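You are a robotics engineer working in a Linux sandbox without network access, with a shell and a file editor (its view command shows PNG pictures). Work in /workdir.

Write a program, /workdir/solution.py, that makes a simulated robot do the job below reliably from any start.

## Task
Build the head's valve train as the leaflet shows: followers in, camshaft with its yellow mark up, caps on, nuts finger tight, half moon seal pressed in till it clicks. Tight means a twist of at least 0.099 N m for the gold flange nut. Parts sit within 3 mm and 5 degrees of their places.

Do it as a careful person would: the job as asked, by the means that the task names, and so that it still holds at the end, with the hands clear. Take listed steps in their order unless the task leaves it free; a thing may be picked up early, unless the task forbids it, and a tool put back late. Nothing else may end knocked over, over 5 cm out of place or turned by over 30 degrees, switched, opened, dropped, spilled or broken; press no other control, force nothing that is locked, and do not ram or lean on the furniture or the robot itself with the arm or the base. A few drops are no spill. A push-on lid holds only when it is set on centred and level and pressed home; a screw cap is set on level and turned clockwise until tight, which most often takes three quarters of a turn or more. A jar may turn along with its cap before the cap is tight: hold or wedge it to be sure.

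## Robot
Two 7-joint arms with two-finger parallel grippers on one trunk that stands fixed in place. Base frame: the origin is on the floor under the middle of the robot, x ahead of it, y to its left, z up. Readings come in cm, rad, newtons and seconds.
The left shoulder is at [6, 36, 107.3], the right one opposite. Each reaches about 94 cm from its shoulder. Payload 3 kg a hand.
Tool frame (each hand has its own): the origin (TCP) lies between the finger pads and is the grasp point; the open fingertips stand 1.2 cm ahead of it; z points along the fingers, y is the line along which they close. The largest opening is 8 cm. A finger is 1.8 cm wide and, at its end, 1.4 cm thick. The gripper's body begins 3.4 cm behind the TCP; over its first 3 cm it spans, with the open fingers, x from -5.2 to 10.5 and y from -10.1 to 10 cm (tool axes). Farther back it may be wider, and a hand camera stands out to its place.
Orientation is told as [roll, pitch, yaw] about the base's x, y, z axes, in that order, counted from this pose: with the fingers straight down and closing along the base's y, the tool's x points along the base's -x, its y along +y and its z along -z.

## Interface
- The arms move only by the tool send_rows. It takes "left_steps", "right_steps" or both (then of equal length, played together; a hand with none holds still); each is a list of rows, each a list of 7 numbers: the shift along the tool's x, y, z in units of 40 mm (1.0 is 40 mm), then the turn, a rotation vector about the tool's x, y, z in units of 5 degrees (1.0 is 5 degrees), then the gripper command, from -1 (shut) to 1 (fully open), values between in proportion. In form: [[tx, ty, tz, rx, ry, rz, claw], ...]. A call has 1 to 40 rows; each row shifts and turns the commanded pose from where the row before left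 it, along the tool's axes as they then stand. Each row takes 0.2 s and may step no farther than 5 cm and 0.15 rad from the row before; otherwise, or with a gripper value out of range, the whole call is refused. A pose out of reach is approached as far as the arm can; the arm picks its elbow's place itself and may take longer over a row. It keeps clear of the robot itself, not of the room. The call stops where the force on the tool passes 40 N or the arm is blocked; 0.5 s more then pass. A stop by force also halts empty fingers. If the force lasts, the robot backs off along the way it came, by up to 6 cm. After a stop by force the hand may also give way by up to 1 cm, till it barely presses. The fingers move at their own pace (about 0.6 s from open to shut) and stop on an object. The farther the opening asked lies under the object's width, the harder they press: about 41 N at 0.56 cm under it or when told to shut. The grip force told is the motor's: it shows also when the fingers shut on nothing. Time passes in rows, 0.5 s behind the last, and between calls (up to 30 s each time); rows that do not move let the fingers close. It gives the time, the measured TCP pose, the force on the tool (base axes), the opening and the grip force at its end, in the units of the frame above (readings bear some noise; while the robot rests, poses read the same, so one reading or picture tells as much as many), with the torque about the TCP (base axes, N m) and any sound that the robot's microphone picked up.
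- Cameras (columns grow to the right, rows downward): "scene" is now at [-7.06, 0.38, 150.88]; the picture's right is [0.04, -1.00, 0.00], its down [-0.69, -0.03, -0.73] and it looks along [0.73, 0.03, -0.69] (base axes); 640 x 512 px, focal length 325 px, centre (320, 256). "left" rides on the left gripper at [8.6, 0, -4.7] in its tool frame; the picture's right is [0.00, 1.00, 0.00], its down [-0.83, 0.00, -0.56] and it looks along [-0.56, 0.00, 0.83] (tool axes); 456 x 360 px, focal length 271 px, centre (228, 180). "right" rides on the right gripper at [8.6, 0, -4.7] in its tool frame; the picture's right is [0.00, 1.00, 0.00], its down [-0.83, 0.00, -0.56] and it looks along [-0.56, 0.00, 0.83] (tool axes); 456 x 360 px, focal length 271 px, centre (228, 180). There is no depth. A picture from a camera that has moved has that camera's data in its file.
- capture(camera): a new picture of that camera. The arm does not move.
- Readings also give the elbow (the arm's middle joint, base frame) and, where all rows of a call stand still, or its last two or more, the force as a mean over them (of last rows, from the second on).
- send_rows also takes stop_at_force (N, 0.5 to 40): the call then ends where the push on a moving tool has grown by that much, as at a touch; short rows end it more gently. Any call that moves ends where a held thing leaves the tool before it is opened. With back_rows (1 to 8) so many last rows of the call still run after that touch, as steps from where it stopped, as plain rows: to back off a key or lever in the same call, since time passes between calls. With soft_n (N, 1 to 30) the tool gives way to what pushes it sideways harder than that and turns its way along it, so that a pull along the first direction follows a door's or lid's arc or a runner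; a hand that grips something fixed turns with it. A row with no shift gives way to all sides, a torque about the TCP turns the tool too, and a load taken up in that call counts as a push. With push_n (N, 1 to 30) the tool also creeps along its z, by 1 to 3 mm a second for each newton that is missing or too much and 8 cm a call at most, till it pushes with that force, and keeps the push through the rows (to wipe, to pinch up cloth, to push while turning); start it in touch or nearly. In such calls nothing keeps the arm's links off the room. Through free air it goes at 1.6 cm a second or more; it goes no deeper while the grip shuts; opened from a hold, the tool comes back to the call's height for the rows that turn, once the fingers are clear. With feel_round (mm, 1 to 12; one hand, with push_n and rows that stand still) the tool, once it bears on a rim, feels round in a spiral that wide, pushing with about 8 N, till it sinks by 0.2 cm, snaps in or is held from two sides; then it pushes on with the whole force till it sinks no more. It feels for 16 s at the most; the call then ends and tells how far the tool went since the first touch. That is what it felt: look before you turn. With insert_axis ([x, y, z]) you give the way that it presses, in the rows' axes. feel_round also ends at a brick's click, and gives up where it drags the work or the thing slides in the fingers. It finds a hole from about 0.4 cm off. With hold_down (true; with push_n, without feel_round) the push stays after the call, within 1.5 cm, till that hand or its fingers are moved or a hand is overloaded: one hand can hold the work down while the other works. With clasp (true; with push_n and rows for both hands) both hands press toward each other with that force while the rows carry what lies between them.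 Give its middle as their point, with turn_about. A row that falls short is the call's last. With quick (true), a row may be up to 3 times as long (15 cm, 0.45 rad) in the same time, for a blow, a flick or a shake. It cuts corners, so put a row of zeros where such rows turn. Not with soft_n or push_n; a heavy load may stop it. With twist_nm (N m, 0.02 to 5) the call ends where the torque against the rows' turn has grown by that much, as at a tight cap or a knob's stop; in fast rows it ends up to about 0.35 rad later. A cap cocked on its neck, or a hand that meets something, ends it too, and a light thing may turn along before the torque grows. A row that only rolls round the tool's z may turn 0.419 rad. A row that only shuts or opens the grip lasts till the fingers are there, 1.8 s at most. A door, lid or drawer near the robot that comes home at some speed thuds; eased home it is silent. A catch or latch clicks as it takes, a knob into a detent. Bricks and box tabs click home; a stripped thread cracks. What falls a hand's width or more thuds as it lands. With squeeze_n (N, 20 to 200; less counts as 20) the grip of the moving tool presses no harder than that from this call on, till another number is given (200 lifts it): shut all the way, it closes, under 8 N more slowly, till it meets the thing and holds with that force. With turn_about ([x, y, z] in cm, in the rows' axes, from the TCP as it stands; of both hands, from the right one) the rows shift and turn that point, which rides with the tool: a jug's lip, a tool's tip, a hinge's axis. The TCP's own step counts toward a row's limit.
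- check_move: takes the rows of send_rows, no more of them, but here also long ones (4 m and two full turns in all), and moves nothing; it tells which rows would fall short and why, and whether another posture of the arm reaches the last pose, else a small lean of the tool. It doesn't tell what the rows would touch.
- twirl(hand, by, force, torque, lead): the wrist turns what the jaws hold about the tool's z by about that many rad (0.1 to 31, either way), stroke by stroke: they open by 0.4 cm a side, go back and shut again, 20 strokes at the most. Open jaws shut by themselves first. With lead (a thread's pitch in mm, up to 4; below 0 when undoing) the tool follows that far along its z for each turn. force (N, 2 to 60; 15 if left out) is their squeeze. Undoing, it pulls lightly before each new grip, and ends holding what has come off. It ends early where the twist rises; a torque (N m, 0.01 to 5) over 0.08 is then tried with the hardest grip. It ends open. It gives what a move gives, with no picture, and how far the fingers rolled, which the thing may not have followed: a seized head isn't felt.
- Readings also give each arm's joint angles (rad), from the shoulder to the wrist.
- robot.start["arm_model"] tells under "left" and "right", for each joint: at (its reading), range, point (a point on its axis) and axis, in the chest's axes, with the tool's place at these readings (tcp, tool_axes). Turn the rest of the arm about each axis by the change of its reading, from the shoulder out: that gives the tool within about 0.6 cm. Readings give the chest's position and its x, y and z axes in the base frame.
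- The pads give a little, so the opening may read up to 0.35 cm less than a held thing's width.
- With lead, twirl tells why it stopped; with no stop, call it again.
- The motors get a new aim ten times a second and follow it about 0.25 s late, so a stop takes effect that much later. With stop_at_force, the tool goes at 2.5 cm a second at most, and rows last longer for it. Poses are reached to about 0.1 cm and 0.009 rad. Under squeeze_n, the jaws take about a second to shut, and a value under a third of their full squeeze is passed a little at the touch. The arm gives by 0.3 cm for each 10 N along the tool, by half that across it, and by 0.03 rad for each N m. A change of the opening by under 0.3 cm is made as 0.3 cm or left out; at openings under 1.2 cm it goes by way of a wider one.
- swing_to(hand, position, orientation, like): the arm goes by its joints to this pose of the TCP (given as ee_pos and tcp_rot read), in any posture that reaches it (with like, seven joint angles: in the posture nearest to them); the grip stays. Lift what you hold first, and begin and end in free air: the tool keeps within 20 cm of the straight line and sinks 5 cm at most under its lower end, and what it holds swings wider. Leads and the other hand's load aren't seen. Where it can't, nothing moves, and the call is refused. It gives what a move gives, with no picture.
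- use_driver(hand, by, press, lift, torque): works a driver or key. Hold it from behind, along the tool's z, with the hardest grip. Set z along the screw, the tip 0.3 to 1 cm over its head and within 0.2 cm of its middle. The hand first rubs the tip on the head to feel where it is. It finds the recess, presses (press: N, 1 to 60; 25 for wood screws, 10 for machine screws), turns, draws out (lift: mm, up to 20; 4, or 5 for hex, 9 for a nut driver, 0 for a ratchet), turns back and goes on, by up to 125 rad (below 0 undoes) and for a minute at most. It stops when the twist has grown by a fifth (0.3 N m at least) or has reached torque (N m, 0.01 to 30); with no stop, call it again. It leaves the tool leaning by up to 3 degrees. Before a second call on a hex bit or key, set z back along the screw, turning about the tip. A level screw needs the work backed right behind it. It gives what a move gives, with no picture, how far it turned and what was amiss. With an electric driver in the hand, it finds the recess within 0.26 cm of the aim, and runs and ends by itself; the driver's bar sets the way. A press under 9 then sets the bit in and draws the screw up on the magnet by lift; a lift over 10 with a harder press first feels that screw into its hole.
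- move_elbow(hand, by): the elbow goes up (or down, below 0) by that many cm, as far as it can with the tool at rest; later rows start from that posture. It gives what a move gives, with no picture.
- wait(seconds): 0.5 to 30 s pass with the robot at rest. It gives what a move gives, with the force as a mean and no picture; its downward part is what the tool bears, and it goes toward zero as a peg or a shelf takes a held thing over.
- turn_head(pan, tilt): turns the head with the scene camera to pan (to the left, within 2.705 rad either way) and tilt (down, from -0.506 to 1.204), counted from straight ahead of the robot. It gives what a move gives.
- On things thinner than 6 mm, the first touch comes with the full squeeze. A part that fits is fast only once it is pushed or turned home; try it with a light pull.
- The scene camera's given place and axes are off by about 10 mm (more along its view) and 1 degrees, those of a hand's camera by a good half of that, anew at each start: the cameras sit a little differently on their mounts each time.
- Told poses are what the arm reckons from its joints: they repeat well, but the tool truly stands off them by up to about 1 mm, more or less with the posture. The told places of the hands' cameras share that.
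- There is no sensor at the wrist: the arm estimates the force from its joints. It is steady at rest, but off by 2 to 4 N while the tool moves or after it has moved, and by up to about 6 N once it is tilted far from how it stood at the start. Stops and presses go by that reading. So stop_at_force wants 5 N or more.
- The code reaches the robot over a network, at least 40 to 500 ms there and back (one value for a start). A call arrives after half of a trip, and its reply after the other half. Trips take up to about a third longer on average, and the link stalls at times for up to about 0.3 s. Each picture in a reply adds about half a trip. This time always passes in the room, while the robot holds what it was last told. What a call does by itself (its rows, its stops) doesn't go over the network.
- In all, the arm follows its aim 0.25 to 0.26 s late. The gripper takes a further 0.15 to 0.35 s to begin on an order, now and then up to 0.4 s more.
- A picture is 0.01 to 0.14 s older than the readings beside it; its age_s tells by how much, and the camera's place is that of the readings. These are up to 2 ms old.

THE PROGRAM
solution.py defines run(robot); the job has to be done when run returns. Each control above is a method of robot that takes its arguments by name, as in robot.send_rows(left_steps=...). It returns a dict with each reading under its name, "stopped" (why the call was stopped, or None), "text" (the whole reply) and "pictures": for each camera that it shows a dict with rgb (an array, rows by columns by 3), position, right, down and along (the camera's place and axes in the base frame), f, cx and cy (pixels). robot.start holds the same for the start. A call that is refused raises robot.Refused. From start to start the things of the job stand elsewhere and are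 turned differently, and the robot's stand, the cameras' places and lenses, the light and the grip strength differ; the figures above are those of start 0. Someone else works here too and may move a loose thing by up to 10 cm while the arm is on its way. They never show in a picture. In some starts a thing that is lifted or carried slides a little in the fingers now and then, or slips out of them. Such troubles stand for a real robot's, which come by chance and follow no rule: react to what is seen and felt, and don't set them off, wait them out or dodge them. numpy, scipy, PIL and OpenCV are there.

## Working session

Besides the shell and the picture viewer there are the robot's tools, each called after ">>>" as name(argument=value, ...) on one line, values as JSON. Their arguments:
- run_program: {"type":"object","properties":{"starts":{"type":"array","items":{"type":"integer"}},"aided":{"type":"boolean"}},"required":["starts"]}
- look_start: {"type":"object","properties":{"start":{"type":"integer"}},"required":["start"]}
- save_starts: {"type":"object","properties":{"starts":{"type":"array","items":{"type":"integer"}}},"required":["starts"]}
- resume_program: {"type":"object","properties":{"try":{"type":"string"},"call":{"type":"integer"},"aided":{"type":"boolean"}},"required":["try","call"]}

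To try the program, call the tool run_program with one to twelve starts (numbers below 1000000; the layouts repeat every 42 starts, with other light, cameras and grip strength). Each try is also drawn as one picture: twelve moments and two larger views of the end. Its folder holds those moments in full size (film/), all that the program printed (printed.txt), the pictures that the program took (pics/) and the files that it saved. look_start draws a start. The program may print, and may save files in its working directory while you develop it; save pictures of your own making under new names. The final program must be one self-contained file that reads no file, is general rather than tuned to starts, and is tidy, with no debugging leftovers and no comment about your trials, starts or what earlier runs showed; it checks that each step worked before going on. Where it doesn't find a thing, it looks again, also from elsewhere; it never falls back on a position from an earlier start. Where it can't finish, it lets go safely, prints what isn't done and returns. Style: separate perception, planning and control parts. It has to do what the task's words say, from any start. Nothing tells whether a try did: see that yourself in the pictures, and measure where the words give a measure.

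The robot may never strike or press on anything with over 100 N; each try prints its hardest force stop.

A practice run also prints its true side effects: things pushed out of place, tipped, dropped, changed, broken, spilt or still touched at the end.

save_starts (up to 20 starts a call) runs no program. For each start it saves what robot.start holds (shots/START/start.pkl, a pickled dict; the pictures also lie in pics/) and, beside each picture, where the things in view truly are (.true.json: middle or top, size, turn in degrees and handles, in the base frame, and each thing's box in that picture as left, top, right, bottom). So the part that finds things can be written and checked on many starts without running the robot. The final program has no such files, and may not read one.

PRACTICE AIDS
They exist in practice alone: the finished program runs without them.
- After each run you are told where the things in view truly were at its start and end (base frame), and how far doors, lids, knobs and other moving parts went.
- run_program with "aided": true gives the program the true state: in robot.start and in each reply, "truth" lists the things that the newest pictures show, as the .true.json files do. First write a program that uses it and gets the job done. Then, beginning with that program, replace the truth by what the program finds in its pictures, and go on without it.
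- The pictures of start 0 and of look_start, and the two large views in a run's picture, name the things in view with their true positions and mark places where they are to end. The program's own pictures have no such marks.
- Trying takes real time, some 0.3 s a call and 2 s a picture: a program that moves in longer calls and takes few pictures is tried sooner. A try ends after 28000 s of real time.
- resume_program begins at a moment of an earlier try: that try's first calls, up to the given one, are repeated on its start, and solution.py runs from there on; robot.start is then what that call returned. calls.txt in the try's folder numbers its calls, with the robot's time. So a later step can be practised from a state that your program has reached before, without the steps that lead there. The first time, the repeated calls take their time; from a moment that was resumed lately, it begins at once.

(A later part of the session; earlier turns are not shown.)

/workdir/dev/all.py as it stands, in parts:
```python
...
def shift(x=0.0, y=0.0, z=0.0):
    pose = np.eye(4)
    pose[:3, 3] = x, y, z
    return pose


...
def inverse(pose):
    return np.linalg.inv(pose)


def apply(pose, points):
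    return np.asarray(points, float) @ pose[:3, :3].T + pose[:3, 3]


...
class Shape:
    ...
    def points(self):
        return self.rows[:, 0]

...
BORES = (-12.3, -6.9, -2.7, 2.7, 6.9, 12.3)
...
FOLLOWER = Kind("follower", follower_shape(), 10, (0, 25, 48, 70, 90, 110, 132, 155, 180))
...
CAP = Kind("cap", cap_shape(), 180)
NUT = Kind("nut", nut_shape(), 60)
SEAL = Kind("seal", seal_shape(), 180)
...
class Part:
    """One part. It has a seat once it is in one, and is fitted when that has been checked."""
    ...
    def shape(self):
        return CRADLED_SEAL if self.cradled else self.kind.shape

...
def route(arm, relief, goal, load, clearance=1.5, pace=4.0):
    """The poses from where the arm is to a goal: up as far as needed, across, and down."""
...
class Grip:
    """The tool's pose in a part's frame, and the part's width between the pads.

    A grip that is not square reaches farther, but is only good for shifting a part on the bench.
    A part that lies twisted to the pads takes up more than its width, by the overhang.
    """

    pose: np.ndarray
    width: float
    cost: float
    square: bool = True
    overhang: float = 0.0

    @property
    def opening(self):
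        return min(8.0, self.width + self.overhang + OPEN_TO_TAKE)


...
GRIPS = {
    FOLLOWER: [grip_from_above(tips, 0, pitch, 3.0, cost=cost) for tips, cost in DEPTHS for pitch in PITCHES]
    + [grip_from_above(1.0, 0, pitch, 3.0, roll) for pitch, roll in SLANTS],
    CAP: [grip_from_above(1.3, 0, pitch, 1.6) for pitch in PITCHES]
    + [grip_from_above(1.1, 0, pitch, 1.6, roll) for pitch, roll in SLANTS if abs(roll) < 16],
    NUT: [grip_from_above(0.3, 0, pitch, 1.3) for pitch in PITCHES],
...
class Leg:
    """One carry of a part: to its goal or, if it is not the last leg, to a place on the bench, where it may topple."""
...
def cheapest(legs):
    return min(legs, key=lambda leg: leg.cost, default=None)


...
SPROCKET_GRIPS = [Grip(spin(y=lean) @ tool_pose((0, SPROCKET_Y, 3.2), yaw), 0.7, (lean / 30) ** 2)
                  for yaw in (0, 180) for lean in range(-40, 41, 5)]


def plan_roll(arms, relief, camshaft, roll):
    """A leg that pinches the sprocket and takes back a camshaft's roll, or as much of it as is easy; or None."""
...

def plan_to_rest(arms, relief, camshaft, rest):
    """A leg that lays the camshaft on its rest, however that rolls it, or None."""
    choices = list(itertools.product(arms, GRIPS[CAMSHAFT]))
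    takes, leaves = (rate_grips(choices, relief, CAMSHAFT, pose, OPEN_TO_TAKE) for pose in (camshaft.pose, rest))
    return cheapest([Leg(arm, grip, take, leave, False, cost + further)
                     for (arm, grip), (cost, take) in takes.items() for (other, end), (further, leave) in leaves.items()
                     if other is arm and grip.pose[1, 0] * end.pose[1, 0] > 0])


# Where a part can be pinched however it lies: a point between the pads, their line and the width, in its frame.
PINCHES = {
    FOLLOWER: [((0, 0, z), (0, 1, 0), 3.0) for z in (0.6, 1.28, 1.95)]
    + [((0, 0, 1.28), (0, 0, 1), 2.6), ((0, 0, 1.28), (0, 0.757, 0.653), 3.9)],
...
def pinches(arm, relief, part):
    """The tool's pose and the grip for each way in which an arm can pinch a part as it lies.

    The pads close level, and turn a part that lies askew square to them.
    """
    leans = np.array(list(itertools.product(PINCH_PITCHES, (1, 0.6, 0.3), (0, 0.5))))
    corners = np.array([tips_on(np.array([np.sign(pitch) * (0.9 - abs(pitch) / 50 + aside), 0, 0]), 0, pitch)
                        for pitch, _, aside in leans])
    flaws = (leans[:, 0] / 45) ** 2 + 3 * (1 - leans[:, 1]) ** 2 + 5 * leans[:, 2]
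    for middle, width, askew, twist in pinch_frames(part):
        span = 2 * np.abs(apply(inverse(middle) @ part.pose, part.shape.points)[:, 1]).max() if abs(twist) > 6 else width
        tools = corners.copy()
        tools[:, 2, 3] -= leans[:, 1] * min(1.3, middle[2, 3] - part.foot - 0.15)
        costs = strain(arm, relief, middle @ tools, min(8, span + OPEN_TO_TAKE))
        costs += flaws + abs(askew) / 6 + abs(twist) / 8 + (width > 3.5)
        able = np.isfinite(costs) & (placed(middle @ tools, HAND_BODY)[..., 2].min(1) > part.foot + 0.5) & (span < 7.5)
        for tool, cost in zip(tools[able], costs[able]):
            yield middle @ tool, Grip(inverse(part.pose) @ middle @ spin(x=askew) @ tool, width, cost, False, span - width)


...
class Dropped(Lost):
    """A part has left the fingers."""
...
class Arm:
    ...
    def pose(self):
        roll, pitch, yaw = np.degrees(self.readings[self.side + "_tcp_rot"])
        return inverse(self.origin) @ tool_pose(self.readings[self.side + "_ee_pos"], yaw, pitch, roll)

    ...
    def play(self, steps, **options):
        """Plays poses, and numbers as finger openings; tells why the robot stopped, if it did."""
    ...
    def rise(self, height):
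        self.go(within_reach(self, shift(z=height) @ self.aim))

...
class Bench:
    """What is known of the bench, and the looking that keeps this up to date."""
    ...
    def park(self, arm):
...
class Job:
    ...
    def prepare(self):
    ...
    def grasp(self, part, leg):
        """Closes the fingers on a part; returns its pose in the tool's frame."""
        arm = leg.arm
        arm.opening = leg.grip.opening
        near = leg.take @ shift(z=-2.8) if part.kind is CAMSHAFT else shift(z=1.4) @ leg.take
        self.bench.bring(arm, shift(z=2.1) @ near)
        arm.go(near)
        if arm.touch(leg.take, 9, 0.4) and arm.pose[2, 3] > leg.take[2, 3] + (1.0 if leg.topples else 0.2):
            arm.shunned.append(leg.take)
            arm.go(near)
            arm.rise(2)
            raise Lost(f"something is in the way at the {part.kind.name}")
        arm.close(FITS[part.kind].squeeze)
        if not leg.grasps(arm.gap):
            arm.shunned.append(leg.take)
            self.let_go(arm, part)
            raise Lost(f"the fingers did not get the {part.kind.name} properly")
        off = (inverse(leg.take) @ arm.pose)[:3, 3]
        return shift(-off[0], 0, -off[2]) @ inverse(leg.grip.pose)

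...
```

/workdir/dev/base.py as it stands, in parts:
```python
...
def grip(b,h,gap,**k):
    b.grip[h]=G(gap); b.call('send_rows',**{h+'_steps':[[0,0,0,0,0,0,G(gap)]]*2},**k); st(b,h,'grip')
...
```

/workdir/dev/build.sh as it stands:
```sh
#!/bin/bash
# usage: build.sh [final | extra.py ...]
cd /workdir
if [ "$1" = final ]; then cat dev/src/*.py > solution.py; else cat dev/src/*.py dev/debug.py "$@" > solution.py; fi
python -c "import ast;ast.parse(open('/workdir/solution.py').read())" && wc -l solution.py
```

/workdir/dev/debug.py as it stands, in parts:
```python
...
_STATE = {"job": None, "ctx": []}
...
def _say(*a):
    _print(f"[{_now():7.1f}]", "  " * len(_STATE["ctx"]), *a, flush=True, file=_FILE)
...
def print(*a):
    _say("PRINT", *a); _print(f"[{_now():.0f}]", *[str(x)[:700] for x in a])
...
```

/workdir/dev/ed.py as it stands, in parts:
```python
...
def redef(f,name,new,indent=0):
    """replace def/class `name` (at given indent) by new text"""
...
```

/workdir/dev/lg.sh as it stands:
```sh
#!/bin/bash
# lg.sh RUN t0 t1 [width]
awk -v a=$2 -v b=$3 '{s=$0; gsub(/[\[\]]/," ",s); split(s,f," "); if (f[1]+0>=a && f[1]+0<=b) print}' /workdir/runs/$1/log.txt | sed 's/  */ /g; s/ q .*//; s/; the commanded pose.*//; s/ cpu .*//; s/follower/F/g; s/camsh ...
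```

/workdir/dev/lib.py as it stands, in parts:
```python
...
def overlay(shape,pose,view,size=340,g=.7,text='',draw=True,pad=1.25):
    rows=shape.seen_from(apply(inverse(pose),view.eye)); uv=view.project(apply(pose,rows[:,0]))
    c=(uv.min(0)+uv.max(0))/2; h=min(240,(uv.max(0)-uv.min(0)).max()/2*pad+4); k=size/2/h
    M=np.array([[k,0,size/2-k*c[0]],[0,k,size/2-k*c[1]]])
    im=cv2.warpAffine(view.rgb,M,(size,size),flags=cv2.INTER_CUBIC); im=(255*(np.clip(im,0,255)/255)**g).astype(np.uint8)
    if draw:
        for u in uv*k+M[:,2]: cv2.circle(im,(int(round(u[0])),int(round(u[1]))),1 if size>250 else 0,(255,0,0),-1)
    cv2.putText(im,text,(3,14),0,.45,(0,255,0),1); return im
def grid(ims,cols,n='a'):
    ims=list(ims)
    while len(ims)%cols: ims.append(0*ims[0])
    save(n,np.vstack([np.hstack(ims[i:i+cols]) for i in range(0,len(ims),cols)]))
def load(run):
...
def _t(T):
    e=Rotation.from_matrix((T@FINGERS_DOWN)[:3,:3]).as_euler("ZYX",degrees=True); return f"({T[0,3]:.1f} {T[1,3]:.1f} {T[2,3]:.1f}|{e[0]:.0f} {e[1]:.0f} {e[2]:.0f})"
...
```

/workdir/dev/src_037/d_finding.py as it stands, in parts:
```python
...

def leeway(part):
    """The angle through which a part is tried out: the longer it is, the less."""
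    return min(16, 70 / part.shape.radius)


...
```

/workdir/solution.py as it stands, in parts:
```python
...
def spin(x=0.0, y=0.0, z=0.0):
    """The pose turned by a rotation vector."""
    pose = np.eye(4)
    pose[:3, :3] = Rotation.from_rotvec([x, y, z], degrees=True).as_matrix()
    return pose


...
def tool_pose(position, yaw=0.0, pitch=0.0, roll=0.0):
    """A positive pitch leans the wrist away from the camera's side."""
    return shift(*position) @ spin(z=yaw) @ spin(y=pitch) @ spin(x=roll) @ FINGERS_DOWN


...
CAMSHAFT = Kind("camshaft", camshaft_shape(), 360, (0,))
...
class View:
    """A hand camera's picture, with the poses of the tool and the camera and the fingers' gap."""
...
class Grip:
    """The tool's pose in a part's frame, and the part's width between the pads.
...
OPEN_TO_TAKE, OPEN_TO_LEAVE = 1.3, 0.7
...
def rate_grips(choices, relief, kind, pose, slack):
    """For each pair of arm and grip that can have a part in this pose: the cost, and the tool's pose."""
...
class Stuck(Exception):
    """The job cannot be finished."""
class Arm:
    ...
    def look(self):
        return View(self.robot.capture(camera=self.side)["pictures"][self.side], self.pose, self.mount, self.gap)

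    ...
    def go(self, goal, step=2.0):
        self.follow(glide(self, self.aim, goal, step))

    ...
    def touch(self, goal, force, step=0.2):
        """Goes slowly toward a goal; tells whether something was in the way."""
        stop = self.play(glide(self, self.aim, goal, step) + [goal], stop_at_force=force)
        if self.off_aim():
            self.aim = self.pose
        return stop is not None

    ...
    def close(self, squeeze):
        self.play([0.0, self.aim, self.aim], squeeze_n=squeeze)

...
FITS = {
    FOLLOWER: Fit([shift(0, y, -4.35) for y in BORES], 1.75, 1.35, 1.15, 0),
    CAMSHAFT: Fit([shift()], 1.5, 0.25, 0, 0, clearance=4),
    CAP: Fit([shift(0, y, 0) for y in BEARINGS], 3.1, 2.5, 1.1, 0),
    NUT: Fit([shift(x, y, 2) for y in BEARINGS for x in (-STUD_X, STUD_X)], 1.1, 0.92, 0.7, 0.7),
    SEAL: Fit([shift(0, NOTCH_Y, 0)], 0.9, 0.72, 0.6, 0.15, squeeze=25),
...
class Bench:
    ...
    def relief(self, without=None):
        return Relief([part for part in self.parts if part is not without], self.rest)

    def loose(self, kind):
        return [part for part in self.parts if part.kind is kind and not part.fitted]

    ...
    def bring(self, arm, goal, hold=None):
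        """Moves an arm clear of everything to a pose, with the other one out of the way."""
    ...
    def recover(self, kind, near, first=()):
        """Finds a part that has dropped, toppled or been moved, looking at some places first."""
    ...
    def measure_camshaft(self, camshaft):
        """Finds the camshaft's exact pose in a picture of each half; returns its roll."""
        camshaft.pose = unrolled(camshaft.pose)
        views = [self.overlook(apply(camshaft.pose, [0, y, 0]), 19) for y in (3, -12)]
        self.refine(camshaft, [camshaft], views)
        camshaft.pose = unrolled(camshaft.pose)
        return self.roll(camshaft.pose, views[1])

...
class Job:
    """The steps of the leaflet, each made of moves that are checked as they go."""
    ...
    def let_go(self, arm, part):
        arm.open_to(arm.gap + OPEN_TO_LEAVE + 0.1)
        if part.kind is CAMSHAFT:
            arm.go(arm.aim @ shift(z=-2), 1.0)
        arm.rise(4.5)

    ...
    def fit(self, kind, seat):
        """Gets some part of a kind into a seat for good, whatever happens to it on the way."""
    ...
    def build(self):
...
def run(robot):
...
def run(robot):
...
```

```bash
cd /workdir; dev/lg.sh 039_start102 1545 2400 170 | grep -v "likeness\|seen" | grep -v "look.*[0-9] $" | awk '!/look/ || /true nut/' | head -50; cat > /tmp/t4.py <<'EOF'
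from dev.lib import *
L=load('039_start102'); V=L['V']
P=np.array([-7.6,-12.1,-10.75]); ims=[]
for i,r in enumerate(L['views']):
    if r['time']>1567 and len(ims)<18:
        t=[t for t in r['truth'] or [] if t['name']=='gold flange nut' and np.linalg.norm(apply(inverse(r['origin']),t['centre'])-P)<1]
        if t:
            n=Part(NUT,shift(*apply(inverse(r['origin']),t[0]['centre'])-[0,0,.55]))
            ims.append(overlay(n.shape,n.pose,V[i],210,draw=False,pad=5,text=f"{i} t{t[0]['tilt']} {r['ctx'][-1]}"))
print(len(ims)); grid(ims,6)
EOF
python - < /tmp/t4.py
```

```text
[ 1549.6] look 100 left (-14.1 -20.6 -5.4 | -6.8 -19.2 0.1) true nut head [-14.0 -20.6 -10.87] tool [1.6 0 5.21] yaw -94.0 tilt 0
[ 1549.6] < plan [nut(-13.9 -20.5 -11.1 | 58.2 0 0.0), Leg[left take(-13.9 -20.5 -9.4 | 178.2 19.0 0) leave(2.4 9.6 4.4 | 180.0 19.0 0) last=True w=1.3 cost=1.93]]
[ 1549.6] > move nut(-13.9 -20.5 -11.1 | 58.2 0 0.0) Leg[left take(-13.9 -20.5 -9.4 | 178.2 19.0 0) leave(2.4 9.6 4.4 | 180.0 19.0 0) last=True w=1.3 cost=1.93]
[ 1559.7] #564 left 5 {'stop_at_force': 9} (-13.9 -20.5 -9.3 | 178.2 18.9 0.1) gap 2.6 F [1.9, -0.3, -0.6] | 
[ 1561.3] #565 left 3 {'squeeze_n': 60} (-13.9 -20.5 -9.3 | 178.2 18.9 0.1) gap 1.2 F [1.9, -0.3, -0.6] | 
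[ 1561.3] < grasp (-0.6 0 1.6 | 180.0 19.0 180.0)
[ 1561.3] look 101 left (-13.9 -20.5 -9.3 | 178.2 18.9 0.1) true nut head [-14.0 -20.6 -10.77] tool [-0.5 0 1.28] yaw -94.0 tilt 0
[ 1563.0] > insert hold(-0.6 0 1.6 | 180.0 19.0 180.0) (2.4 9.6 2.7 | 180.0 0 0.0)
[ 1567.0] #568 left 29 {} (-5.9 -9.2 6.4 | 179.1 18.8 0.1) gap 0 F [0.2, -0.6, -1.3] | row 15 (left hand): the held thing left the tool
[ 1567.0] PRINT the part left the fingers
[ 1567.0] > recover nut [-5.9 -9.2 6.47] [[-13.9 -20.5 -10.64]]
[ 1567.0] > inspect nut [-13.9 -20.5 -10.64]
[ 1581.4] look 102 right (-17.6 -14.2 -5.4 | 119.9 42.0 0) true nut head [ -7.6 -12.0 -10.79] tool [-1.2 -9.7 6.07] yaw -92.0 tilt 0
[ 1589.2] look 103 right (-10.3 -26.9 -5.4 | -59.7 41.7 0.2) true nut head [-14.6 -29.5 -10.79] tool [-3.6 -5.0 3.91] yaw -94.0 tilt 0
[ 1591.4] look 104 right (-13.9 -27.9 -5.3 | -90.3 41.9 -0.4) true nut head [-14.6 -29.5 -10.79] tool [-4.8 -0.6 2.91] yaw -94.0 tilt 0
[ 1593.8] look 105 right (-14.0 -23.3 -2.0 | -90.2 5.0 -0.1) true nut head [-14.6 -29.5 -10.79] tool [-6.9 -0.5 8.17] yaw -94.0 tilt 0
[ 1599.0] < inspect [0, None]
[ 1615.6] > inspect nut [-13.9 -13.4 -11.07]
[ 1652.7] look 112 right (-13.9 -20.7 -5.8 | -89.9 42.0 0.1) true nut head [-14.6 -29.5 -10.79] tool [-9.8 -0.6 -2.23] yaw -94.0 tilt 0
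[ 1652.7] < inspect [0.136, nut(-15.5 -10.2 -9.4 | 63.5 -17.3 -165.9)]
[ 1652.7] > inspect nut [ -2.7 -13.1 -1.55]
[ 1667.6] look 114 right (-6.9 -5.8 7.5 | 120.1 41.8 0.2) true nut head [-2.4 0 2.51] tool [-5.4 -6.8 1.84] yaw -150.0 tilt 0
[ 1681.7] < inspect [0, None]
[ 1681.7] > inspect nut [-2.5 -5.4 -1.56]
[ 1703.1] look 119 left (-5.2 -5.3 7.0 | -179.7 5.1 0.2) true nut head [-2.4 0 2.43] tool [ 2.4 -5.3 4.79] yaw -150.0 tilt 0
[ 1717.2] look 120 right (-6.6 1.8 7.6 | 119.9 42.1 0.1) true nut head [-2.4 0 2.51] tool [-0.6 -2.7 6.26] yaw -150.0 tilt 0
[ 1719.6] look 121 right (-3.8 -2.9 7.0 | 120.1 4.8 -0.2) true nut head [-2.4 0 2.51] tool [-2.2 -2.7 4.35] yaw -150.0 tilt 0
[ 1723.0] look 122 right (-8.7 -1.7 3.6 | 150.1 41.8 0.3) true nut head [-2.4 0 2.51] tool [ 2.7 -4.6 3.96] yaw -150.0 tilt 0
[ 1723.0] < inspect [0, None]
[ 1741.4] > inspect nut [ -8.3 -11.6 -8.56]
[ 1744.3] look 124 left (-14.6 -15.2 -3.3 | -150.1 42.2 -0.3) true nut head [ -7.6 -12.1 -10.87] tool [ 0.5 0.7 10.65] yaw -92.0 tilt 0
[ 1746.3] look 125 left (-12.4 -14.0 -0.9 | -150.1 19.9 0) true nut head [ -7.6 -12.1 -10.87] tool [ 1.4 0.7 11.03] yaw -92.0 tilt 0
[ 1762.2] look 126 right (-8.2 -19.0 -3.5 | -90.1 42.1 -0.1) true nut head [ -7.6 -12.0 -10.79] tool [ 0.3 0.6 10.02] yaw -92.0 tilt 0
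[ 1775.2] < inspect [0, None]
[ 1775.2] > inspect nut [-21.1 9.2 -10.99]
[ 1807.9] < inspect [0, None]
[ 1807.9] > inspect nut [-18.5 -13.5 -11.06]
[ 1849.9] < inspect [0.000, nut(-16.8 -10.3 -10.1 | 25.2 0 0.0)]
[ 1867.9] look 139 left (-8.0 2.3 9.4 | -150.1 41.9 -0.2) true nut head [-2.4 0 2.43] tool [-1.9 4.9 7.58] yaw -150.0 tilt 0
[ 1867.9] > inspect nut [-2.7 -3.4 -1.55]
[ 1871.3] look 140 left (-9.1 -7.0 3.6 | -150.2 42.1 0) true nut head [-2.4 0 2.43] tool [ 6.0 -2.7 7.14] yaw -150.0 tilt 0
[ 1874.5] look 141 left (-5.4 -3.3 6.9 | -179.9 5.0 0.1) true nut head [-2.4 0 2.43] tool [ 2.6 -3.3 4.72] yaw -150.0 tilt 0
[ 1888.6] look 142 right (-6.8 3.8 7.3 | 119.8 42.1 0.2) true nut head [-2.4 0 2.51] tool [ 0.8 -2. 7.31] yaw -150.0 tilt 0
[ 1891.0] look 143 right (-4.1 -1.1 6.9 | 120.1 4.8 0.2) true nut head [-2.4 0 2.51] tool [-0.5 -2.0 4.43] yaw -150.0 tilt 0
[ 1894.4] look 144 right (-9.0 0.1 3.6 | 150.2 41.8 -0.1) true nut head [-2.4 0 2.51] tool [ 3.6 -3.1 4.77] yaw -150.0 tilt 0
[ 1894.4] < inspect [0, None]
[ 1894.4] > inspect nut [-2.4 4.8 -1.54]
[ 1901.2] look 145 right (-8.7 8.5 3.5 | 150.1 42.3 0.2) true nut head [-2.3 9.6 2.51] tool [ 2.9 -4.1 4.11] yaw -91.0 tilt 0
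[ 1904.6] look 146 right (-5.1 4.7 7.0 | 179.8 5.0 -0.2) true nut head [-2.4 0 2.51] tool [2.4 4.7 4.73] yaw -150.0 tilt 0
[ 1918.7] look 147 left (-8.7 1.2 3.4 | -149.8 41.7 -0.2) true nut head [-2.4 0 2.43] tool [2.9 4.2 3.93] yaw -150.0 tilt 0
18
```

View /workdir/view/a.png

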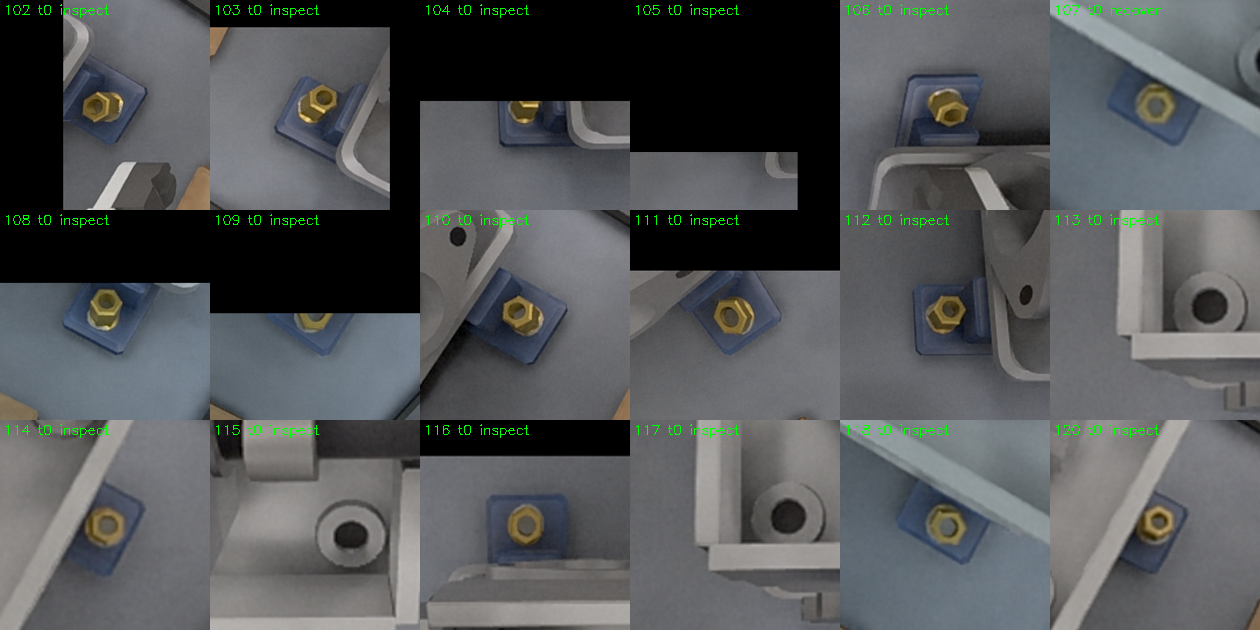

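```bash
cd /workdir; ls dev; cat dev/x_force.py; for f in dev/x_res*.py dev/x_cam*.py; do echo "## $f"; cat $f; done 2>/dev/null | head -120; grep -n "left 21\|left 9 \|left 3 " runs/039_start84/log.txt | sed -n 1,1p | cut -c1-200; dev/lg.sh 039_start84 0 3000 | grep -A14 "> move CS" | grep "#" | head
```

```text
Q.pkl
all.py
ba0.py
base.py
base2.py
brief.sh
build.sh
cover.py
debug.py
drops.py
e1.py
e10.py
e11.py
e12.py
e13.py
e14.py
e2.py
e3.py
e4.py
e5.py
e6.py
e7.py
e8.py
e9.py
ed.py
landings.pkl
lg.sh
lib.py
meas.py
mont.py
natural.py
pairs.py
plan_test.py
resume.py
sheet.py
show.py
slides.py
src
src_028
src_029
src_032
src_034
src_035
src_037
story.py
tools.py
x_data.py
x_drop.py
x_elbow.py
x_fol.py
x_force.py
x_force2.py
x_ident.py
x_prep.py
x_skip.py
x_wrist.py

_bring = Bench.bring
_rng = {}
SEED, RATE, FAILS, NOWAYS, CPU_CAP = 7, 0.45, 0, 2, 800
def _bring2(self, arm, goal, hold=None):
    rng = _rng.setdefault(0, np.random.default_rng(int(abs(self.arms[0].origin[0, 3]) * 1e4) % 9973 + SEED)) if hold else None
    if hold and not getattr(hold, "spared", False) and not _STATE.get("rescuing") and _STATE.get("drops", 0) < 4 and rng.random() < RATE:
        _STATE["drops"] = _STATE.get("drops", 0) + 1
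        way = route(arm, self.relief(hold.part), goal, apply(hold.pose, hold.part.shape.points[::3]), FITS[hold.part.kind].clearance, 2.6)
        k = min(len(way), int(rng.uniform(2, 15))); opened = arm.gap + 0.9
        for each in self.arms:
            if each is not arm: self.park(each)
        arm.play(way[:k] + [opened] + [way[min(k, len(way) - 1)]] * 3)
        _say("DROP", hold.part.kind.name, "from", hold.part.centre, "at", arm.pose[:3, 3])
        raise Dropped("forced drop")
    if hold: hold.spared = True
    return _bring(self, arm, goal, hold)
Bench.bring = _bring2
_move = Job.move
def _move2(self, part, leg):
    _STATE["rescuing"] = leg.topples
    return _move(self, part, leg)
Job.move = _move2
def _build(self):
    self.prepare()
    for seat in FITS[FOLLOWER].seats:
        try: self.fit(FOLLOWER, seat); self.done.append(FOLLOWER)
        except Stuck as s:
            print("STUCK", s); raise
    self.done += [CAMSHAFT, SEAL] + [CAP] * 3 + [NUT] * 6
Job.build = _build
## dev/x_res*.py
## dev/x_cam*.py
36:[   80.0]    #37 left 3 {'squeeze_n': 20} (-0.10 15.17 15.63 | 22.6 14.7 -15.1) gap 0.0 F [-1.8, -1.6, -2.4] |  
[ 607.6] #236 left 9 {'stop_at_force': 9} (-15.1 -3.3 -7.5 | -89.6 -0.3 19.9) gap 3.4 F [-1.4, -0.9, 0.5] | 
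[ 609.3] #237 left 3 {'squeeze_n': 60} (-15.1 -3.3 -7.5 | -89.7 -0.3 19.9) gap 2.1 F [-2.4, -0.8, 0.5] | 
[ 621.2] #243 left 12 {'stop_at_force': 12} (-0.1 -4.8 3.4 | -89.8 1.3 20.1) gap 2.1 F [0.1, -0.1, -6.9] | 
```

```bash
cd /workdir; cat dev/resume.py; cat dev/x_skip.py; cat dev/x_drop.py | head -50; dev/lg.sh 039_start84 607 640 | head -24; grep -n "^28[0-9]" runs/039_start96/calls.txt | cut -c1-120
```

```text
"""python dev/resume.py RUN SNAP [count] [extra.py..] -> builds solution.py that goes on from that snapshot; prints the call number"""
exec(open('/workdir/dev/lib.py').read())
import base64,subprocess
L=load(sys.argv[1]); S=L['snaps'][int(sys.argv[2])]; count=int(sys.argv[3]) if len(sys.argv)>3 else 99
_b=restore(sys.argv[1],int(sys.argv[2]))[0].bench; S['spots']=bare_spots(_b.surveys[-6:],_b.relief()).astype(np.float32)[::3]
open('/workdir/dev/x_resume.py','w').write(f'''
import base64 as _b64
_S = _pk.loads(_b64.b64decode({base64.b64encode(pickle.dumps(json.loads(json.dumps(S,default=lambda a:a.tolist())))).decode()!r}))
_K = {{k.name: k for k in FITS}}
bare_spots = lambda views, relief: np.array(_S["spots"])
def _build(self):
    b = self.bench; un = lambda l: [Part(_K[n], np.array(p), cradled=c, fitted=f) for n, p, c, f in l]
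    b.parts, b.taken, b.rest = un(_S["parts"]), un(_S["taken"]), np.array(_S["rest"])
    self.done = [_K[n] for n in _S["done"]]
    for a, d in zip(self.arms, _S["arms"]):
        a.origin, a.mount, a.aim, a.opening, a.parked = np.array(d["origin"]), np.array(d["mount"]), np.array(d["aim"]), d["opening"], d["parked"]
    if "_first" in globals(): _first(self)
    for kind, seat in [(k, s) for k, f in FITS.items() for s in f.seats][len(self.done):][:{count}]:
        self.fit(kind, seat); self.done.append(kind)
Job.build = _build
''')
subprocess.run(['/workdir/dev/build.sh','dev/x_resume.py']+sys.argv[4:]); print('resume at call',S['call'],S['kind'])
Job.run_down = lambda self, nut: None

def _build(self):
    b = self.bench; self.prepare(); b.search(SEAL)
    rng = np.random.default_rng(int(abs(self.arms[0].origin[0, 3]) * 1e4) % 9973)
    seen = {}
    def note(v, arm):
        for t in v.truth or []:
            if t["name"] in _TRUE: yield _TRUE[t["name"]], apply(inverse(arm.origin), t["centre"]), t
    for kind in [FOLLOWER] * 6 + [NUT] * 4 + [CAP] * 3 + [SEAL]:
        try:
            fit = FITS[kind]; seat = fit.seats[rng.integers(len(fit.seats))]; goal = shift(z=fit.let_go) @ seat
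            if not b.loose(kind): continue
            part, leg = self.plan(b.loose(kind), goal)
            try: b.measure(part, leg)
            except Lost: b.parts.remove(part); continue
            _, leg = self.plan([part], goal); arm = leg.arm
            held = self.grasp(part, leg); part.cradled = False
            arm.go(shift(z=1.6) @ arm.aim, 0.6)
            way = route(arm, b.relief(part), shift(z=1.6) @ leg.leave, apply(held, part.shape.points[::3]))
            k = int(rng.uniform(0.15, 1.0) * len(way)); start = part.centre
            arm.play(way[:max(1, k - 1)]) if k > 38 else None
            arm.opening = 0.0
            rows = way[max(1, k - 1) if k > 38 else 0:k]
            arm.play(rows + [arm.gap + 0.9] + [way[min(k, len(way) - 1)]] * 3)
            at = arm.pose[:3, 3]; b.parts.remove(part); arm.rise(4)
            others = [p.centre for p in b.loose(kind)] + seen.get(kind.name, [])
            v = b.overlook(np.r_[at[:2], BENCH_Z + 0.6 if np.any(np.abs(at[:2]) > [7, 16]) else FLOOR_Z], 27); arm = min(self.arms, key=lambda a: a.parked)
            new = lambda l: [(c, t) for n, c, t in l if n == kind.name and all(np.linalg.norm(c - o) > 1.6 for o in others)]
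            found = new(note(v, arm))
            if not found:
                class _S: truth = self.arms[0].robot.capture(camera="scene").get("truth")
                found = new(note(_S, arm))
            if not found: _say("DROP", kind.name, "from", start, "at", at, "-> unseen"); continue
            c, t = min(found, key=lambda f: np.linalg.norm(f[0] - at)); seen.setdefault(kind.name, []).append(c)
            n0 = v.number
            _say("DROP", kind.name, "from", start, "at", at, "->", c, "yaw", t.get("yaw"), "tilt", t.get("tilt"), "views", n0)
            b.parts.append(Part(kind, shift(*c - kind.shape.centre + [0, 0, 0.3]), fitted=True))
            if c[2] > -14 and (t.get("tilt", 0) > 8 or c[2] > -8):
                v1 = b.overlook(c, 15); b.overlook(c, 15, unlike=v1.eye)
        except Trouble as e:
            print("trouble", e)
Job.build = _build
[ 607.6] #236 left 9 {'stop_at_force': 9} (-15.1 -3.3 -7.5 | -89.6 -0.3 19.9) gap 3.4 F [-1.4, -0.9, 0.5] | 
[ 609.3] #237 left 3 {'squeeze_n': 60} (-15.1 -3.3 -7.5 | -89.7 -0.3 19.9) gap 2.1 F [-2.4, -0.8, 0.5] | 
[ 609.3] < grasp (4.7 0 0.3 | 90.0 -20.0 180.0)
[ 609.3] look 54 left (-15.1 -3.3 -7.5 | -89.7 -0.3 19.9) true CS head [-14.9 0 -7.85] tool [3.4 0 0.35] yaw -90.0 tilt 0
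[ 609.3] < seen [(4.7 0 0.3 | 90.4 -20.0 179.0), 0.387]
[ 611.4] > insert hold(4.7 0 0.3 | 90.0 -20.0 180.0) (0 0.0 0 | 0 0 0)
[ 616.3] look 55 left (-0.1 -4.8 8.7 | -90.2 0.1 20.0) true CS head [ 0 -1.5 8.35] tool [3.3 0 0.48] yaw -91.0 tilt 2
[ 616.3] < seen [(4.7 0 0.5 | 90.9 -20.0 177.4), 0.412]
[ 616.3] < seen [(4.7 0 0.5 | 91.0 -20.0 177.2), 0.415]
[ 616.3] < seen [(4.7 0 0.5 | 90.9 -20.0 177.3), 0.413]
[ 621.2] #243 left 12 {'stop_at_force': 12} (-0.1 -4.8 3.4 | -89.8 1.3 20.1) gap 2.1 F [0.1, -0.1, -6.9] | 
[ 621.2] look 56 left (-0.1 -4.8 3.4 | -89.8 1.3 20.1) true CS head [ 0 -1.4 3.05] tool [ 3.4 0 0.45] yaw -90.0 tilt 1
[ 621.2] < seen [(4.7 0 0.5 | 91.0 -20.0 177.2), 0.375]
[ 621.2] < seen [(4.7 0 0.5 | 90.9 -20.0 177.3), 0.368]
[ 621.2] < seen [(4.7 0 0.5 | 90.9 -20.0 177.2), 0.374]
[ 626.3] #246 left 13 {'stop_at_force': 12} (-0.1 -4.7 0.3 | -89.4 1.6 20.0) gap 2.1 F [-1.5, -0.5, -5.0] | 
[ 630.9] > true_up CS(0 0.0 0 | 0 0 0)
280:280 758.0 s send_rows
281:281 758.3 s capture
282:282 760.1 s send_rows
283:283 761.3 s send_rows
284:284 764.0 s send_rows
285:285 764.2 s capture
286:286 770.6 s send_rows
287:287 770.9 s capture
288:288 777.7 s send_rows
289:289 784.4 s send_rows
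```

```bash
cd /workdir; cat > dev/resume.py <<'EOF'
"""python dev/resume.py RUN SNAP count [extra.py..] -> builds solution.py that goes on from that snapshot's knowledge"""
exec(open('/workdir/dev/lib.py').read())
import base64,subprocess
L=load(sys.argv[1]); S=dict(L['snaps'][int(sys.argv[2])]); count=int(sys.argv[3])
S['views']=[dict({k:L['views'][i][k] for k in ('f','cx','cy','tool','mount','gap','side')},png=base64.b64encode(open(f"{L['dir']}/v{i}.png",'rb').read()).decode()) for i in S['surveys'] if i is not None]
open('/workdir/dev/x_resume.py','w').write(f'''
import base64 as _b64, json as _js
_S = _js.loads({json.dumps(S,default=lambda a:a.tolist())!r})
_K = {{k.name: k for k in FITS}}
def _build(self):
    b = self.bench; un = lambda l: [Part(_K[n], np.array(p), cradled=c, fitted=f, seat=None if k is None else FITS[_K[n]].seats[k]) for n, p, c, f, k in l]
    b.parts, b.taken, b.rest = un(_S["parts"]), un(_S["taken"]), np.array(_S["rest"])
    self.done = [_K[n] for n in _S["done"]]
    for a, d in zip(self.arms, _S["arms"]):
        a.origin, a.mount, a.parked = np.array(d["origin"]), np.array(d["mount"]), False
        a.aim, a.opening = a.pose, max(a.gap, 0.0)
    for v in _S["views"]:
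        v["rgb"] = cv2.imdecode(np.frombuffer(_b64.b64decode(v["png"]), np.uint8), 1)[..., ::-1]
        b.surveys.append((self.arms[v["side"] == "right"], View(v, np.array(v["tool"]), np.array(v["mount"]), v["gap"])))
    if "_first" in globals(): _first(self)
    for kind, seat in [(k, s) for k, f in FITS.items() for s in f.seats][len(self.done):][:{count}]:
        self.fit(kind, seat); self.done.append(kind)
Job.build = _build
''')
subprocess.run(['/workdir/dev/build.sh','dev/x_resume.py']+sys.argv[4:]); print('snapshot at call',S['call'],S['kind'])
EOF
cat > dev/x_lobe.py <<'EOF'

def _true_cs(arm):
    r = arm.robot.capture(camera="scene")
    for t in r.get("truth") or []:
        if t["name"] == "new camshaft": return apply(inverse(arm.origin), t["centre"]), t.get("yaw"), t.get("tilt")
def _first(self):
    b = self.bench; cs = b.loose(CAMSHAFT)[0]
    cs.pose = shift(-14.175, 2.529, -8.019) @ spin(z=10.5) @ spin(x=2)
    b.measure_camshaft(cs)
    for y, width, r in ((0, 6.8, 1.1), (-2.7, 1.4, 1.2)):
        grips = [Grip(spin(y=lean) @ tool_pose((0, y, r + 1.2 - 0.25), yaw), width, (lean / 30) ** 2) for yaw in (0, 180) for lean in range(-50, 51, 5)]
        rated = rate_grips(itertools.product(self.arms, grips), b.relief(cs), CAMSHAFT, cs.pose, OPEN_TO_TAKE)
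        print([(a.side, _t(t), round(float(c), 1)) for (a, g), (c, t) in sorted(rated.items(), key=lambda i: i[1][0])[:4]])
        (arm, grip), (c, take) = min(rated.items(), key=lambda i: i[1][0])
        arm.opening = grip.opening; near = take @ shift(z=-2.8)
        b.bring(arm, shift(z=2.1) @ near); arm.go(near)
        print("stop", arm.touch(take, 7, 0.2), "depth", (inverse(take) @ arm.pose)[:3, 3])
        arm.look()
        arm.close(60); print("gap", arm.gap, _true_cs(arm)); arm.look()
        low = arm.aim
        try:
            arm.go(shift(z=1.6) @ low, 0.6); print("gap", arm.gap, _true_cs(arm), arm.readings[arm.side + "_ft_force"])
            arm.go(shift(z=4) @ low, 1); print("gap", arm.gap, _true_cs(arm), arm.readings[arm.side + "_ft_force"]); arm.look()
            arm.go(shift(z=4, y=3) @ low, 2.6); arm.go(shift(z=4) @ low, 2.6); print("gap", arm.gap, _true_cs(arm))
            arm.touch(shift(z=-1) @ low, 6)
        except Lost as e: print(e)
        self.let_go(arm, cs); print(_true_cs(arm))
        b.parts.remove(cs); b.recover(CAMSHAFT, cs.centre, [cs.centre]); cs = b.loose(CAMSHAFT)[0]; b.measure_camshaft(cs)
    raise Stuck("dev")
EOF
python dev/resume.py 039_start96 6 1 dev/x_lobe.py
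```

```text
2362 solution.py
snapshot at call 272 camshaft
```

>>> resume_program(try="039_start96", call=285, aided=true)

```text
start 96: the program ran to its end; ended at 1042 s after 91 calls; force stops 0; side effects: none; picture: runs/040_start96/film.png
truly, at the start (base frame, cm): cam follower middle [62.4, 27.2, 74.3], turned -93.0 degrees; cam follower middle [62.0, 21.0, 74.3], turned -93.0 degrees; cam follower middle [68.3, 26.9, 74.3], turned -93.0 degrees; cam follower middle [68.0, 20.7, 74.3], turned -93.0 degrees; cam follower middle [74.3, 26.5, 74.3], turned -93.0 degrees; cam follower middle [74.0, 20.3, 74.3], turned -93.0 degrees; new camshaft middle [64.6, -0.4, 76.2], turned -84.0 degrees; cam cap middle [74.6, -27.5, 73.8], turned 5.0 degrees; cam cap middle [79.2, -27.1, 73.8], turned 5.0 degrees; cam cap middle [83.8, -26.7, 73.8], turned 5.0 degrees; gold flange nut middle [65.0, -23.9, 73.3], turned -85.0 degrees; gold flange nut middle [65.5, -28.4, 73.3], turned -85.0 degrees; gold flange nut middle [65.9, -32.9, 73.3], turned -85.0 degrees; gold flange nut middle [69.6, -23.5, 73.3], turned -85.0 degrees; gold flange nut middle [70.0, -28.0, 73.3], turned -85.0 degrees; gold flange nut middle [70.5, -32.5, 73.3], turned -85.0 degrees
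truly, at the end (base frame, cm): cam follower middle [79.5, -3.7, 81.0], turned -44.0 degrees; cam follower middle [79.5, -13.3, 81.0], turned -31.0 degrees; cam follower middle [79.5, 5.9, 81.0], turned -101.0 degrees; cam follower middle [79.5, -7.9, 81.0], turned 150.0 degrees; cam follower middle [79.5, 1.7, 81.0], turned 134.0 degrees; cam follower middle [79.5, 11.3, 81.0], turned -110.0 degrees; new camshaft middle [65.6, 0.0, 75.9], turned -79.0 degrees; cam cap middle [74.6, -27.5, 73.8], turned 5.0 degrees; cam cap middle [79.2, -27.1, 73.8], turned 5.0 degrees; cam cap middle [83.8, -26.7, 73.8], turned 5.0 degrees; gold flange nut middle [65.0, -23.9, 73.3], turned -85.0 degrees; gold flange nut middle [65.5, -28.4, 73.3], turned -85.0 degrees; gold flange nut middle [65.9, -32.9, 73.3], turned -85.0 degrees; gold flange nut middle [69.6, -23.5, 73.3], turned -85.0 degrees; gold flange nut middle [70.0, -28.0, 73.3], turned -85.0 degrees; gold flange nut middle [70.5, -32.5, 73.3], turned -85.0 degrees
[789] [('right', '(-14.17 2.36 -5.99 | 10.7 0.0 2.0)', 0.1), ('right', '(-14.00 2.39 -6.00 | 10.8 5.0 2.0)', 0.1), ('right', '(-14.35 2.33 -6.00 | 10.5 -5.0 2.0)', 0.1), ('left', '(-14.17 2.36 -5.99 | 10.7 0.0 2.0)', 0.2)]
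[800] stop False depth [-0.08 -0.01 -0.18]
[803] gap 6.67 (array([-13.88,   1.16,  -8.16]), -79.0, 144)
[805] gap 6.67 (array([-13.88,   1.16,  -6.86]), -79.0, 144) [-0.6, -1.6, -8.8]
[807] gap 6.67 (array([-13.88,   1.16,  -4.36]), -79.0, 144) [-0.9, -0.4, -7.3]
[810] gap 6.67 (array([-13.88,   1.06,  -4.36]), -79.0, 144)
[820] (array([-13.88,   1.06,  -8.16]), -79.0, 144)
[913] [('right', '(-13.63 -0.33 -5.99 | 11.0 -0.0 1.9)', 0.1), ('right', '(-13.82 -0.37 -5.99 | 10.9 -5.0 1.9)', 0.1), ('left', '(-13.63 -0.33 -5.99 | 11.0 -0.0 1.9)', 0.2), ('left', '(-13.82 -0.37 -5.99 | 10.9 -5.0 1.9)', 0.2)]
[924] stop True depth [ 0.    0.04 -0.21]
[925] gap 1.27 (array([-13.88,   1.06,  -8.16]), -79.0, 144)
[928] gap 1.27 (array([-13.88,   1.06,  -6.56]), -79.0, 144) [0.3, 0.5, -6.4]
[929] gap 1.27 (array([-13.88,   1.06,  -4.26]), -79.0, 144) [-1.0, 0.3, -8.1]
[933] gap 1.27 (array([-13.88,   1.06,  -4.16]), -79.0, 144)
[943] (array([-13.88,   1.06,  -8.16]), -79.0, 143)
[1035] stopped: dev
[1042] not done: 1 x camshaft
[1042] not done: 3 x cap
[1042] not done: 6 x nut
[1042] not done: 1 x seal
```

```bash
cd /workdir; python - <<'EOF'
from dev.ed import *
sub('e_','''    A part that lies twisted to the pads takes up more than its width, by the overhang.
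    """
''','''    A part that lies twisted to the pads takes up more than its width, by the overhang.
    The grip still takes if a touch stops the hand early by its leeway.
    """
''')
sub('e_','''    overhang: float = 0.0

''','''    overhang: float = 0.0
    leeway: float = 0.2

''')
sub('e_','width, cost, False, span - width)','width, cost, False, span - width, 1.0)')
sub('g_','(1.0 if leg.topples else 0.2)','leg.grip.leeway')
sub('e_','''                  for yaw in (0, 180) for lean in range(-40, 41, 5)]
''','''                  for yaw in (0, 180) for lean in range(-40, 41, 5)]
LOBE_GRIPS = [Grip(spin(y=lean) @ tool_pose((0, BORES[2], 2.2), yaw), 1.4, 4 + (lean / 20) ** 2, False, leeway=0.55)
              for yaw in (0, 180) for lean in range(-45, 46, 5)]
''')
redef('e_','plan_to_rest','''
def plan_to_rest(arms, relief, camshaft, rest):
    """A leg that lays the camshaft on its rest, however that rolls it, or None.

    Close by the head, the hand only fits lengthwise; it then pinches the lobe by the middle of the weight.
    """
    choices = list(itertools.product(arms, GRIPS[CAMSHAFT] + LOBE_GRIPS))
    takes, leaves = (rate_grips(choices, relief, CAMSHAFT, pose, OPEN_TO_TAKE) for pose in (camshaft.pose, rest))
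    return cheapest([Leg(arm, grip, take, leave, False, cost + further)
                     for (arm, grip), (cost, take) in takes.items() for (other, end), (further, leave) in leaves.items()
                     if other is arm and np.allclose(grip.pose[1], end.pose[1])])
''')
EOF
grep -n "leeway" dev/src/*.py | cut -c1-120
cat > dev/x_force3.py <<'EOF'

_bring = Bench.bring
_rng = {}
SEED, FAILS, NOWAYS, CPU_CAP, DROPS = 11, 0, 2, 1200, 3
def _truth(arm):
    r = arm.robot.capture(camera="scene"); _STATE["calls"] = _STATE.get("calls", 0) + 1
    return [(t["name"], apply(inverse(arm.origin), t["centre"]).round(1).tolist(), t.get("yaw"), t.get("tilt")) for t in r.get("truth") or [] if "camshaft" in t["name"] or "block" in t["name"] or "rest" in t["name"]]
def _bring2(self, arm, goal, hold=None):
    rng = _rng.setdefault(0, np.random.default_rng(int(abs(self.arms[0].origin[0, 3]) * 1e4) % 9973 + SEED)) if hold else None
    if hold and _STATE.get("direct") and _STATE.get("drops", 0) < DROPS:
        _STATE["drops"] = _STATE.get("drops", 0) + 1; _STATE["direct"] = False
        way = route(arm, self.relief(hold.part), goal, apply(hold.pose, hold.part.shape.points[::3]), FITS[hold.part.kind].clearance, 2.6)
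        k = int(rng.uniform(0.05, 0.95) * len(way)); opened = arm.gap + 0.9
        for each in self.arms:
            if each is not arm: self.park(each)
        arm.play(way[:k] + [opened] + [way[min(k, len(way) - 1)]] * 3)
        at = arm.pose[:3, 3]; arm.rise(3)
        for each in self.arms: self.park(each)
        _say("FORCED", k, len(way), "at", at, _truth(arm))
        raise Dropped("forced drop")
    return _bring(self, arm, goal, hold)
Bench.bring = _bring2
_move = Job.move
def _move2(self, part, leg):
    _STATE["direct"] = leg.last
    return _move(self, part, leg)
Job.move = _move2
def _build(self):
    self.prepare()
    for part, seat in zip(self.bench.loose(FOLLOWER), FITS[FOLLOWER].seats): pass
    self.fit(CAMSHAFT, FITS[CAMSHAFT].seats[0])
    self.done += [CAMSHAFT, SEAL] + [CAP] * 3 + [NUT] * 6 + [FOLLOWER] * 6
Job.build = _build
EOF
python - <<'EOF'
import json,glob
print({t['name'] for f in glob.glob('/workdir/shots/[0-9]/pics/*.true.json') for t in json.load(open(f))['things']})
EOF
sed -i 's/^def leeway(part):/def sway(part):/; s/leeway(part)/sway(part)/g' dev/src/d_finding.py; grep -n "sway" dev/src/*.py | cut -c1-140; dev/build.sh dev/x_ident.py dev/x_force3.py
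```

```text
dev/src/d_finding.py:116:def leeway(part):
dev/src/d_finding.py:122:    return np.diag([0.25, 0.25, 0.35, leeway(part), leeway(part), leeway(part) / 3])
dev/src/d_finding.py:251:        found += [align(part, views, loose_freedoms(0.2, 0.2, 0.4 * leeway(part))) for part in 
dev/src/e_planning.py:253:    The grip still takes if a touch stops the hand early by its leeway.
dev/src/e_planning.py:261:    leeway: float = 0.2
dev/src/e_planning.py:397:LOBE_GRIPS = [Grip(spin(y=lean) @ tool_pose((0, BORES[2], 2.2), yaw), 1.4, 4 + (lean / 20) ** 
dev/src/g_job.py:404:        if arm.touch(leg.take, 9, 0.4) and arm.pose[2, 3] > leg.take[2, 3] + leg.grip.leeway:
{'cam cap', 'cam follower', 'gold flange nut', 'new camshaft'}
dev/src/d_finding.py:116:def sway(part):
dev/src/d_finding.py:122:    return np.diag([0.25, 0.25, 0.35, sway(part), sway(part), sway(part) / 3])
dev/src/d_finding.py:251:        found += [align(part, views, loose_freedoms(0.2, 0.2, 0.4 * sway(part))) for part in guesses]
dev/src/g_job.py:333:        self.sway = 8 if part.kind is CAMSHAFT else 1
dev/src/g_job.py:334:        self.looked, _ = self.seen(pose, arm.look(), 0.4, self.sway)
dev/src/g_job.py:345:        doubts = ((0.5, self.sway), (1.4, self.sway), (1.4, 20))
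2383 solution.py
```

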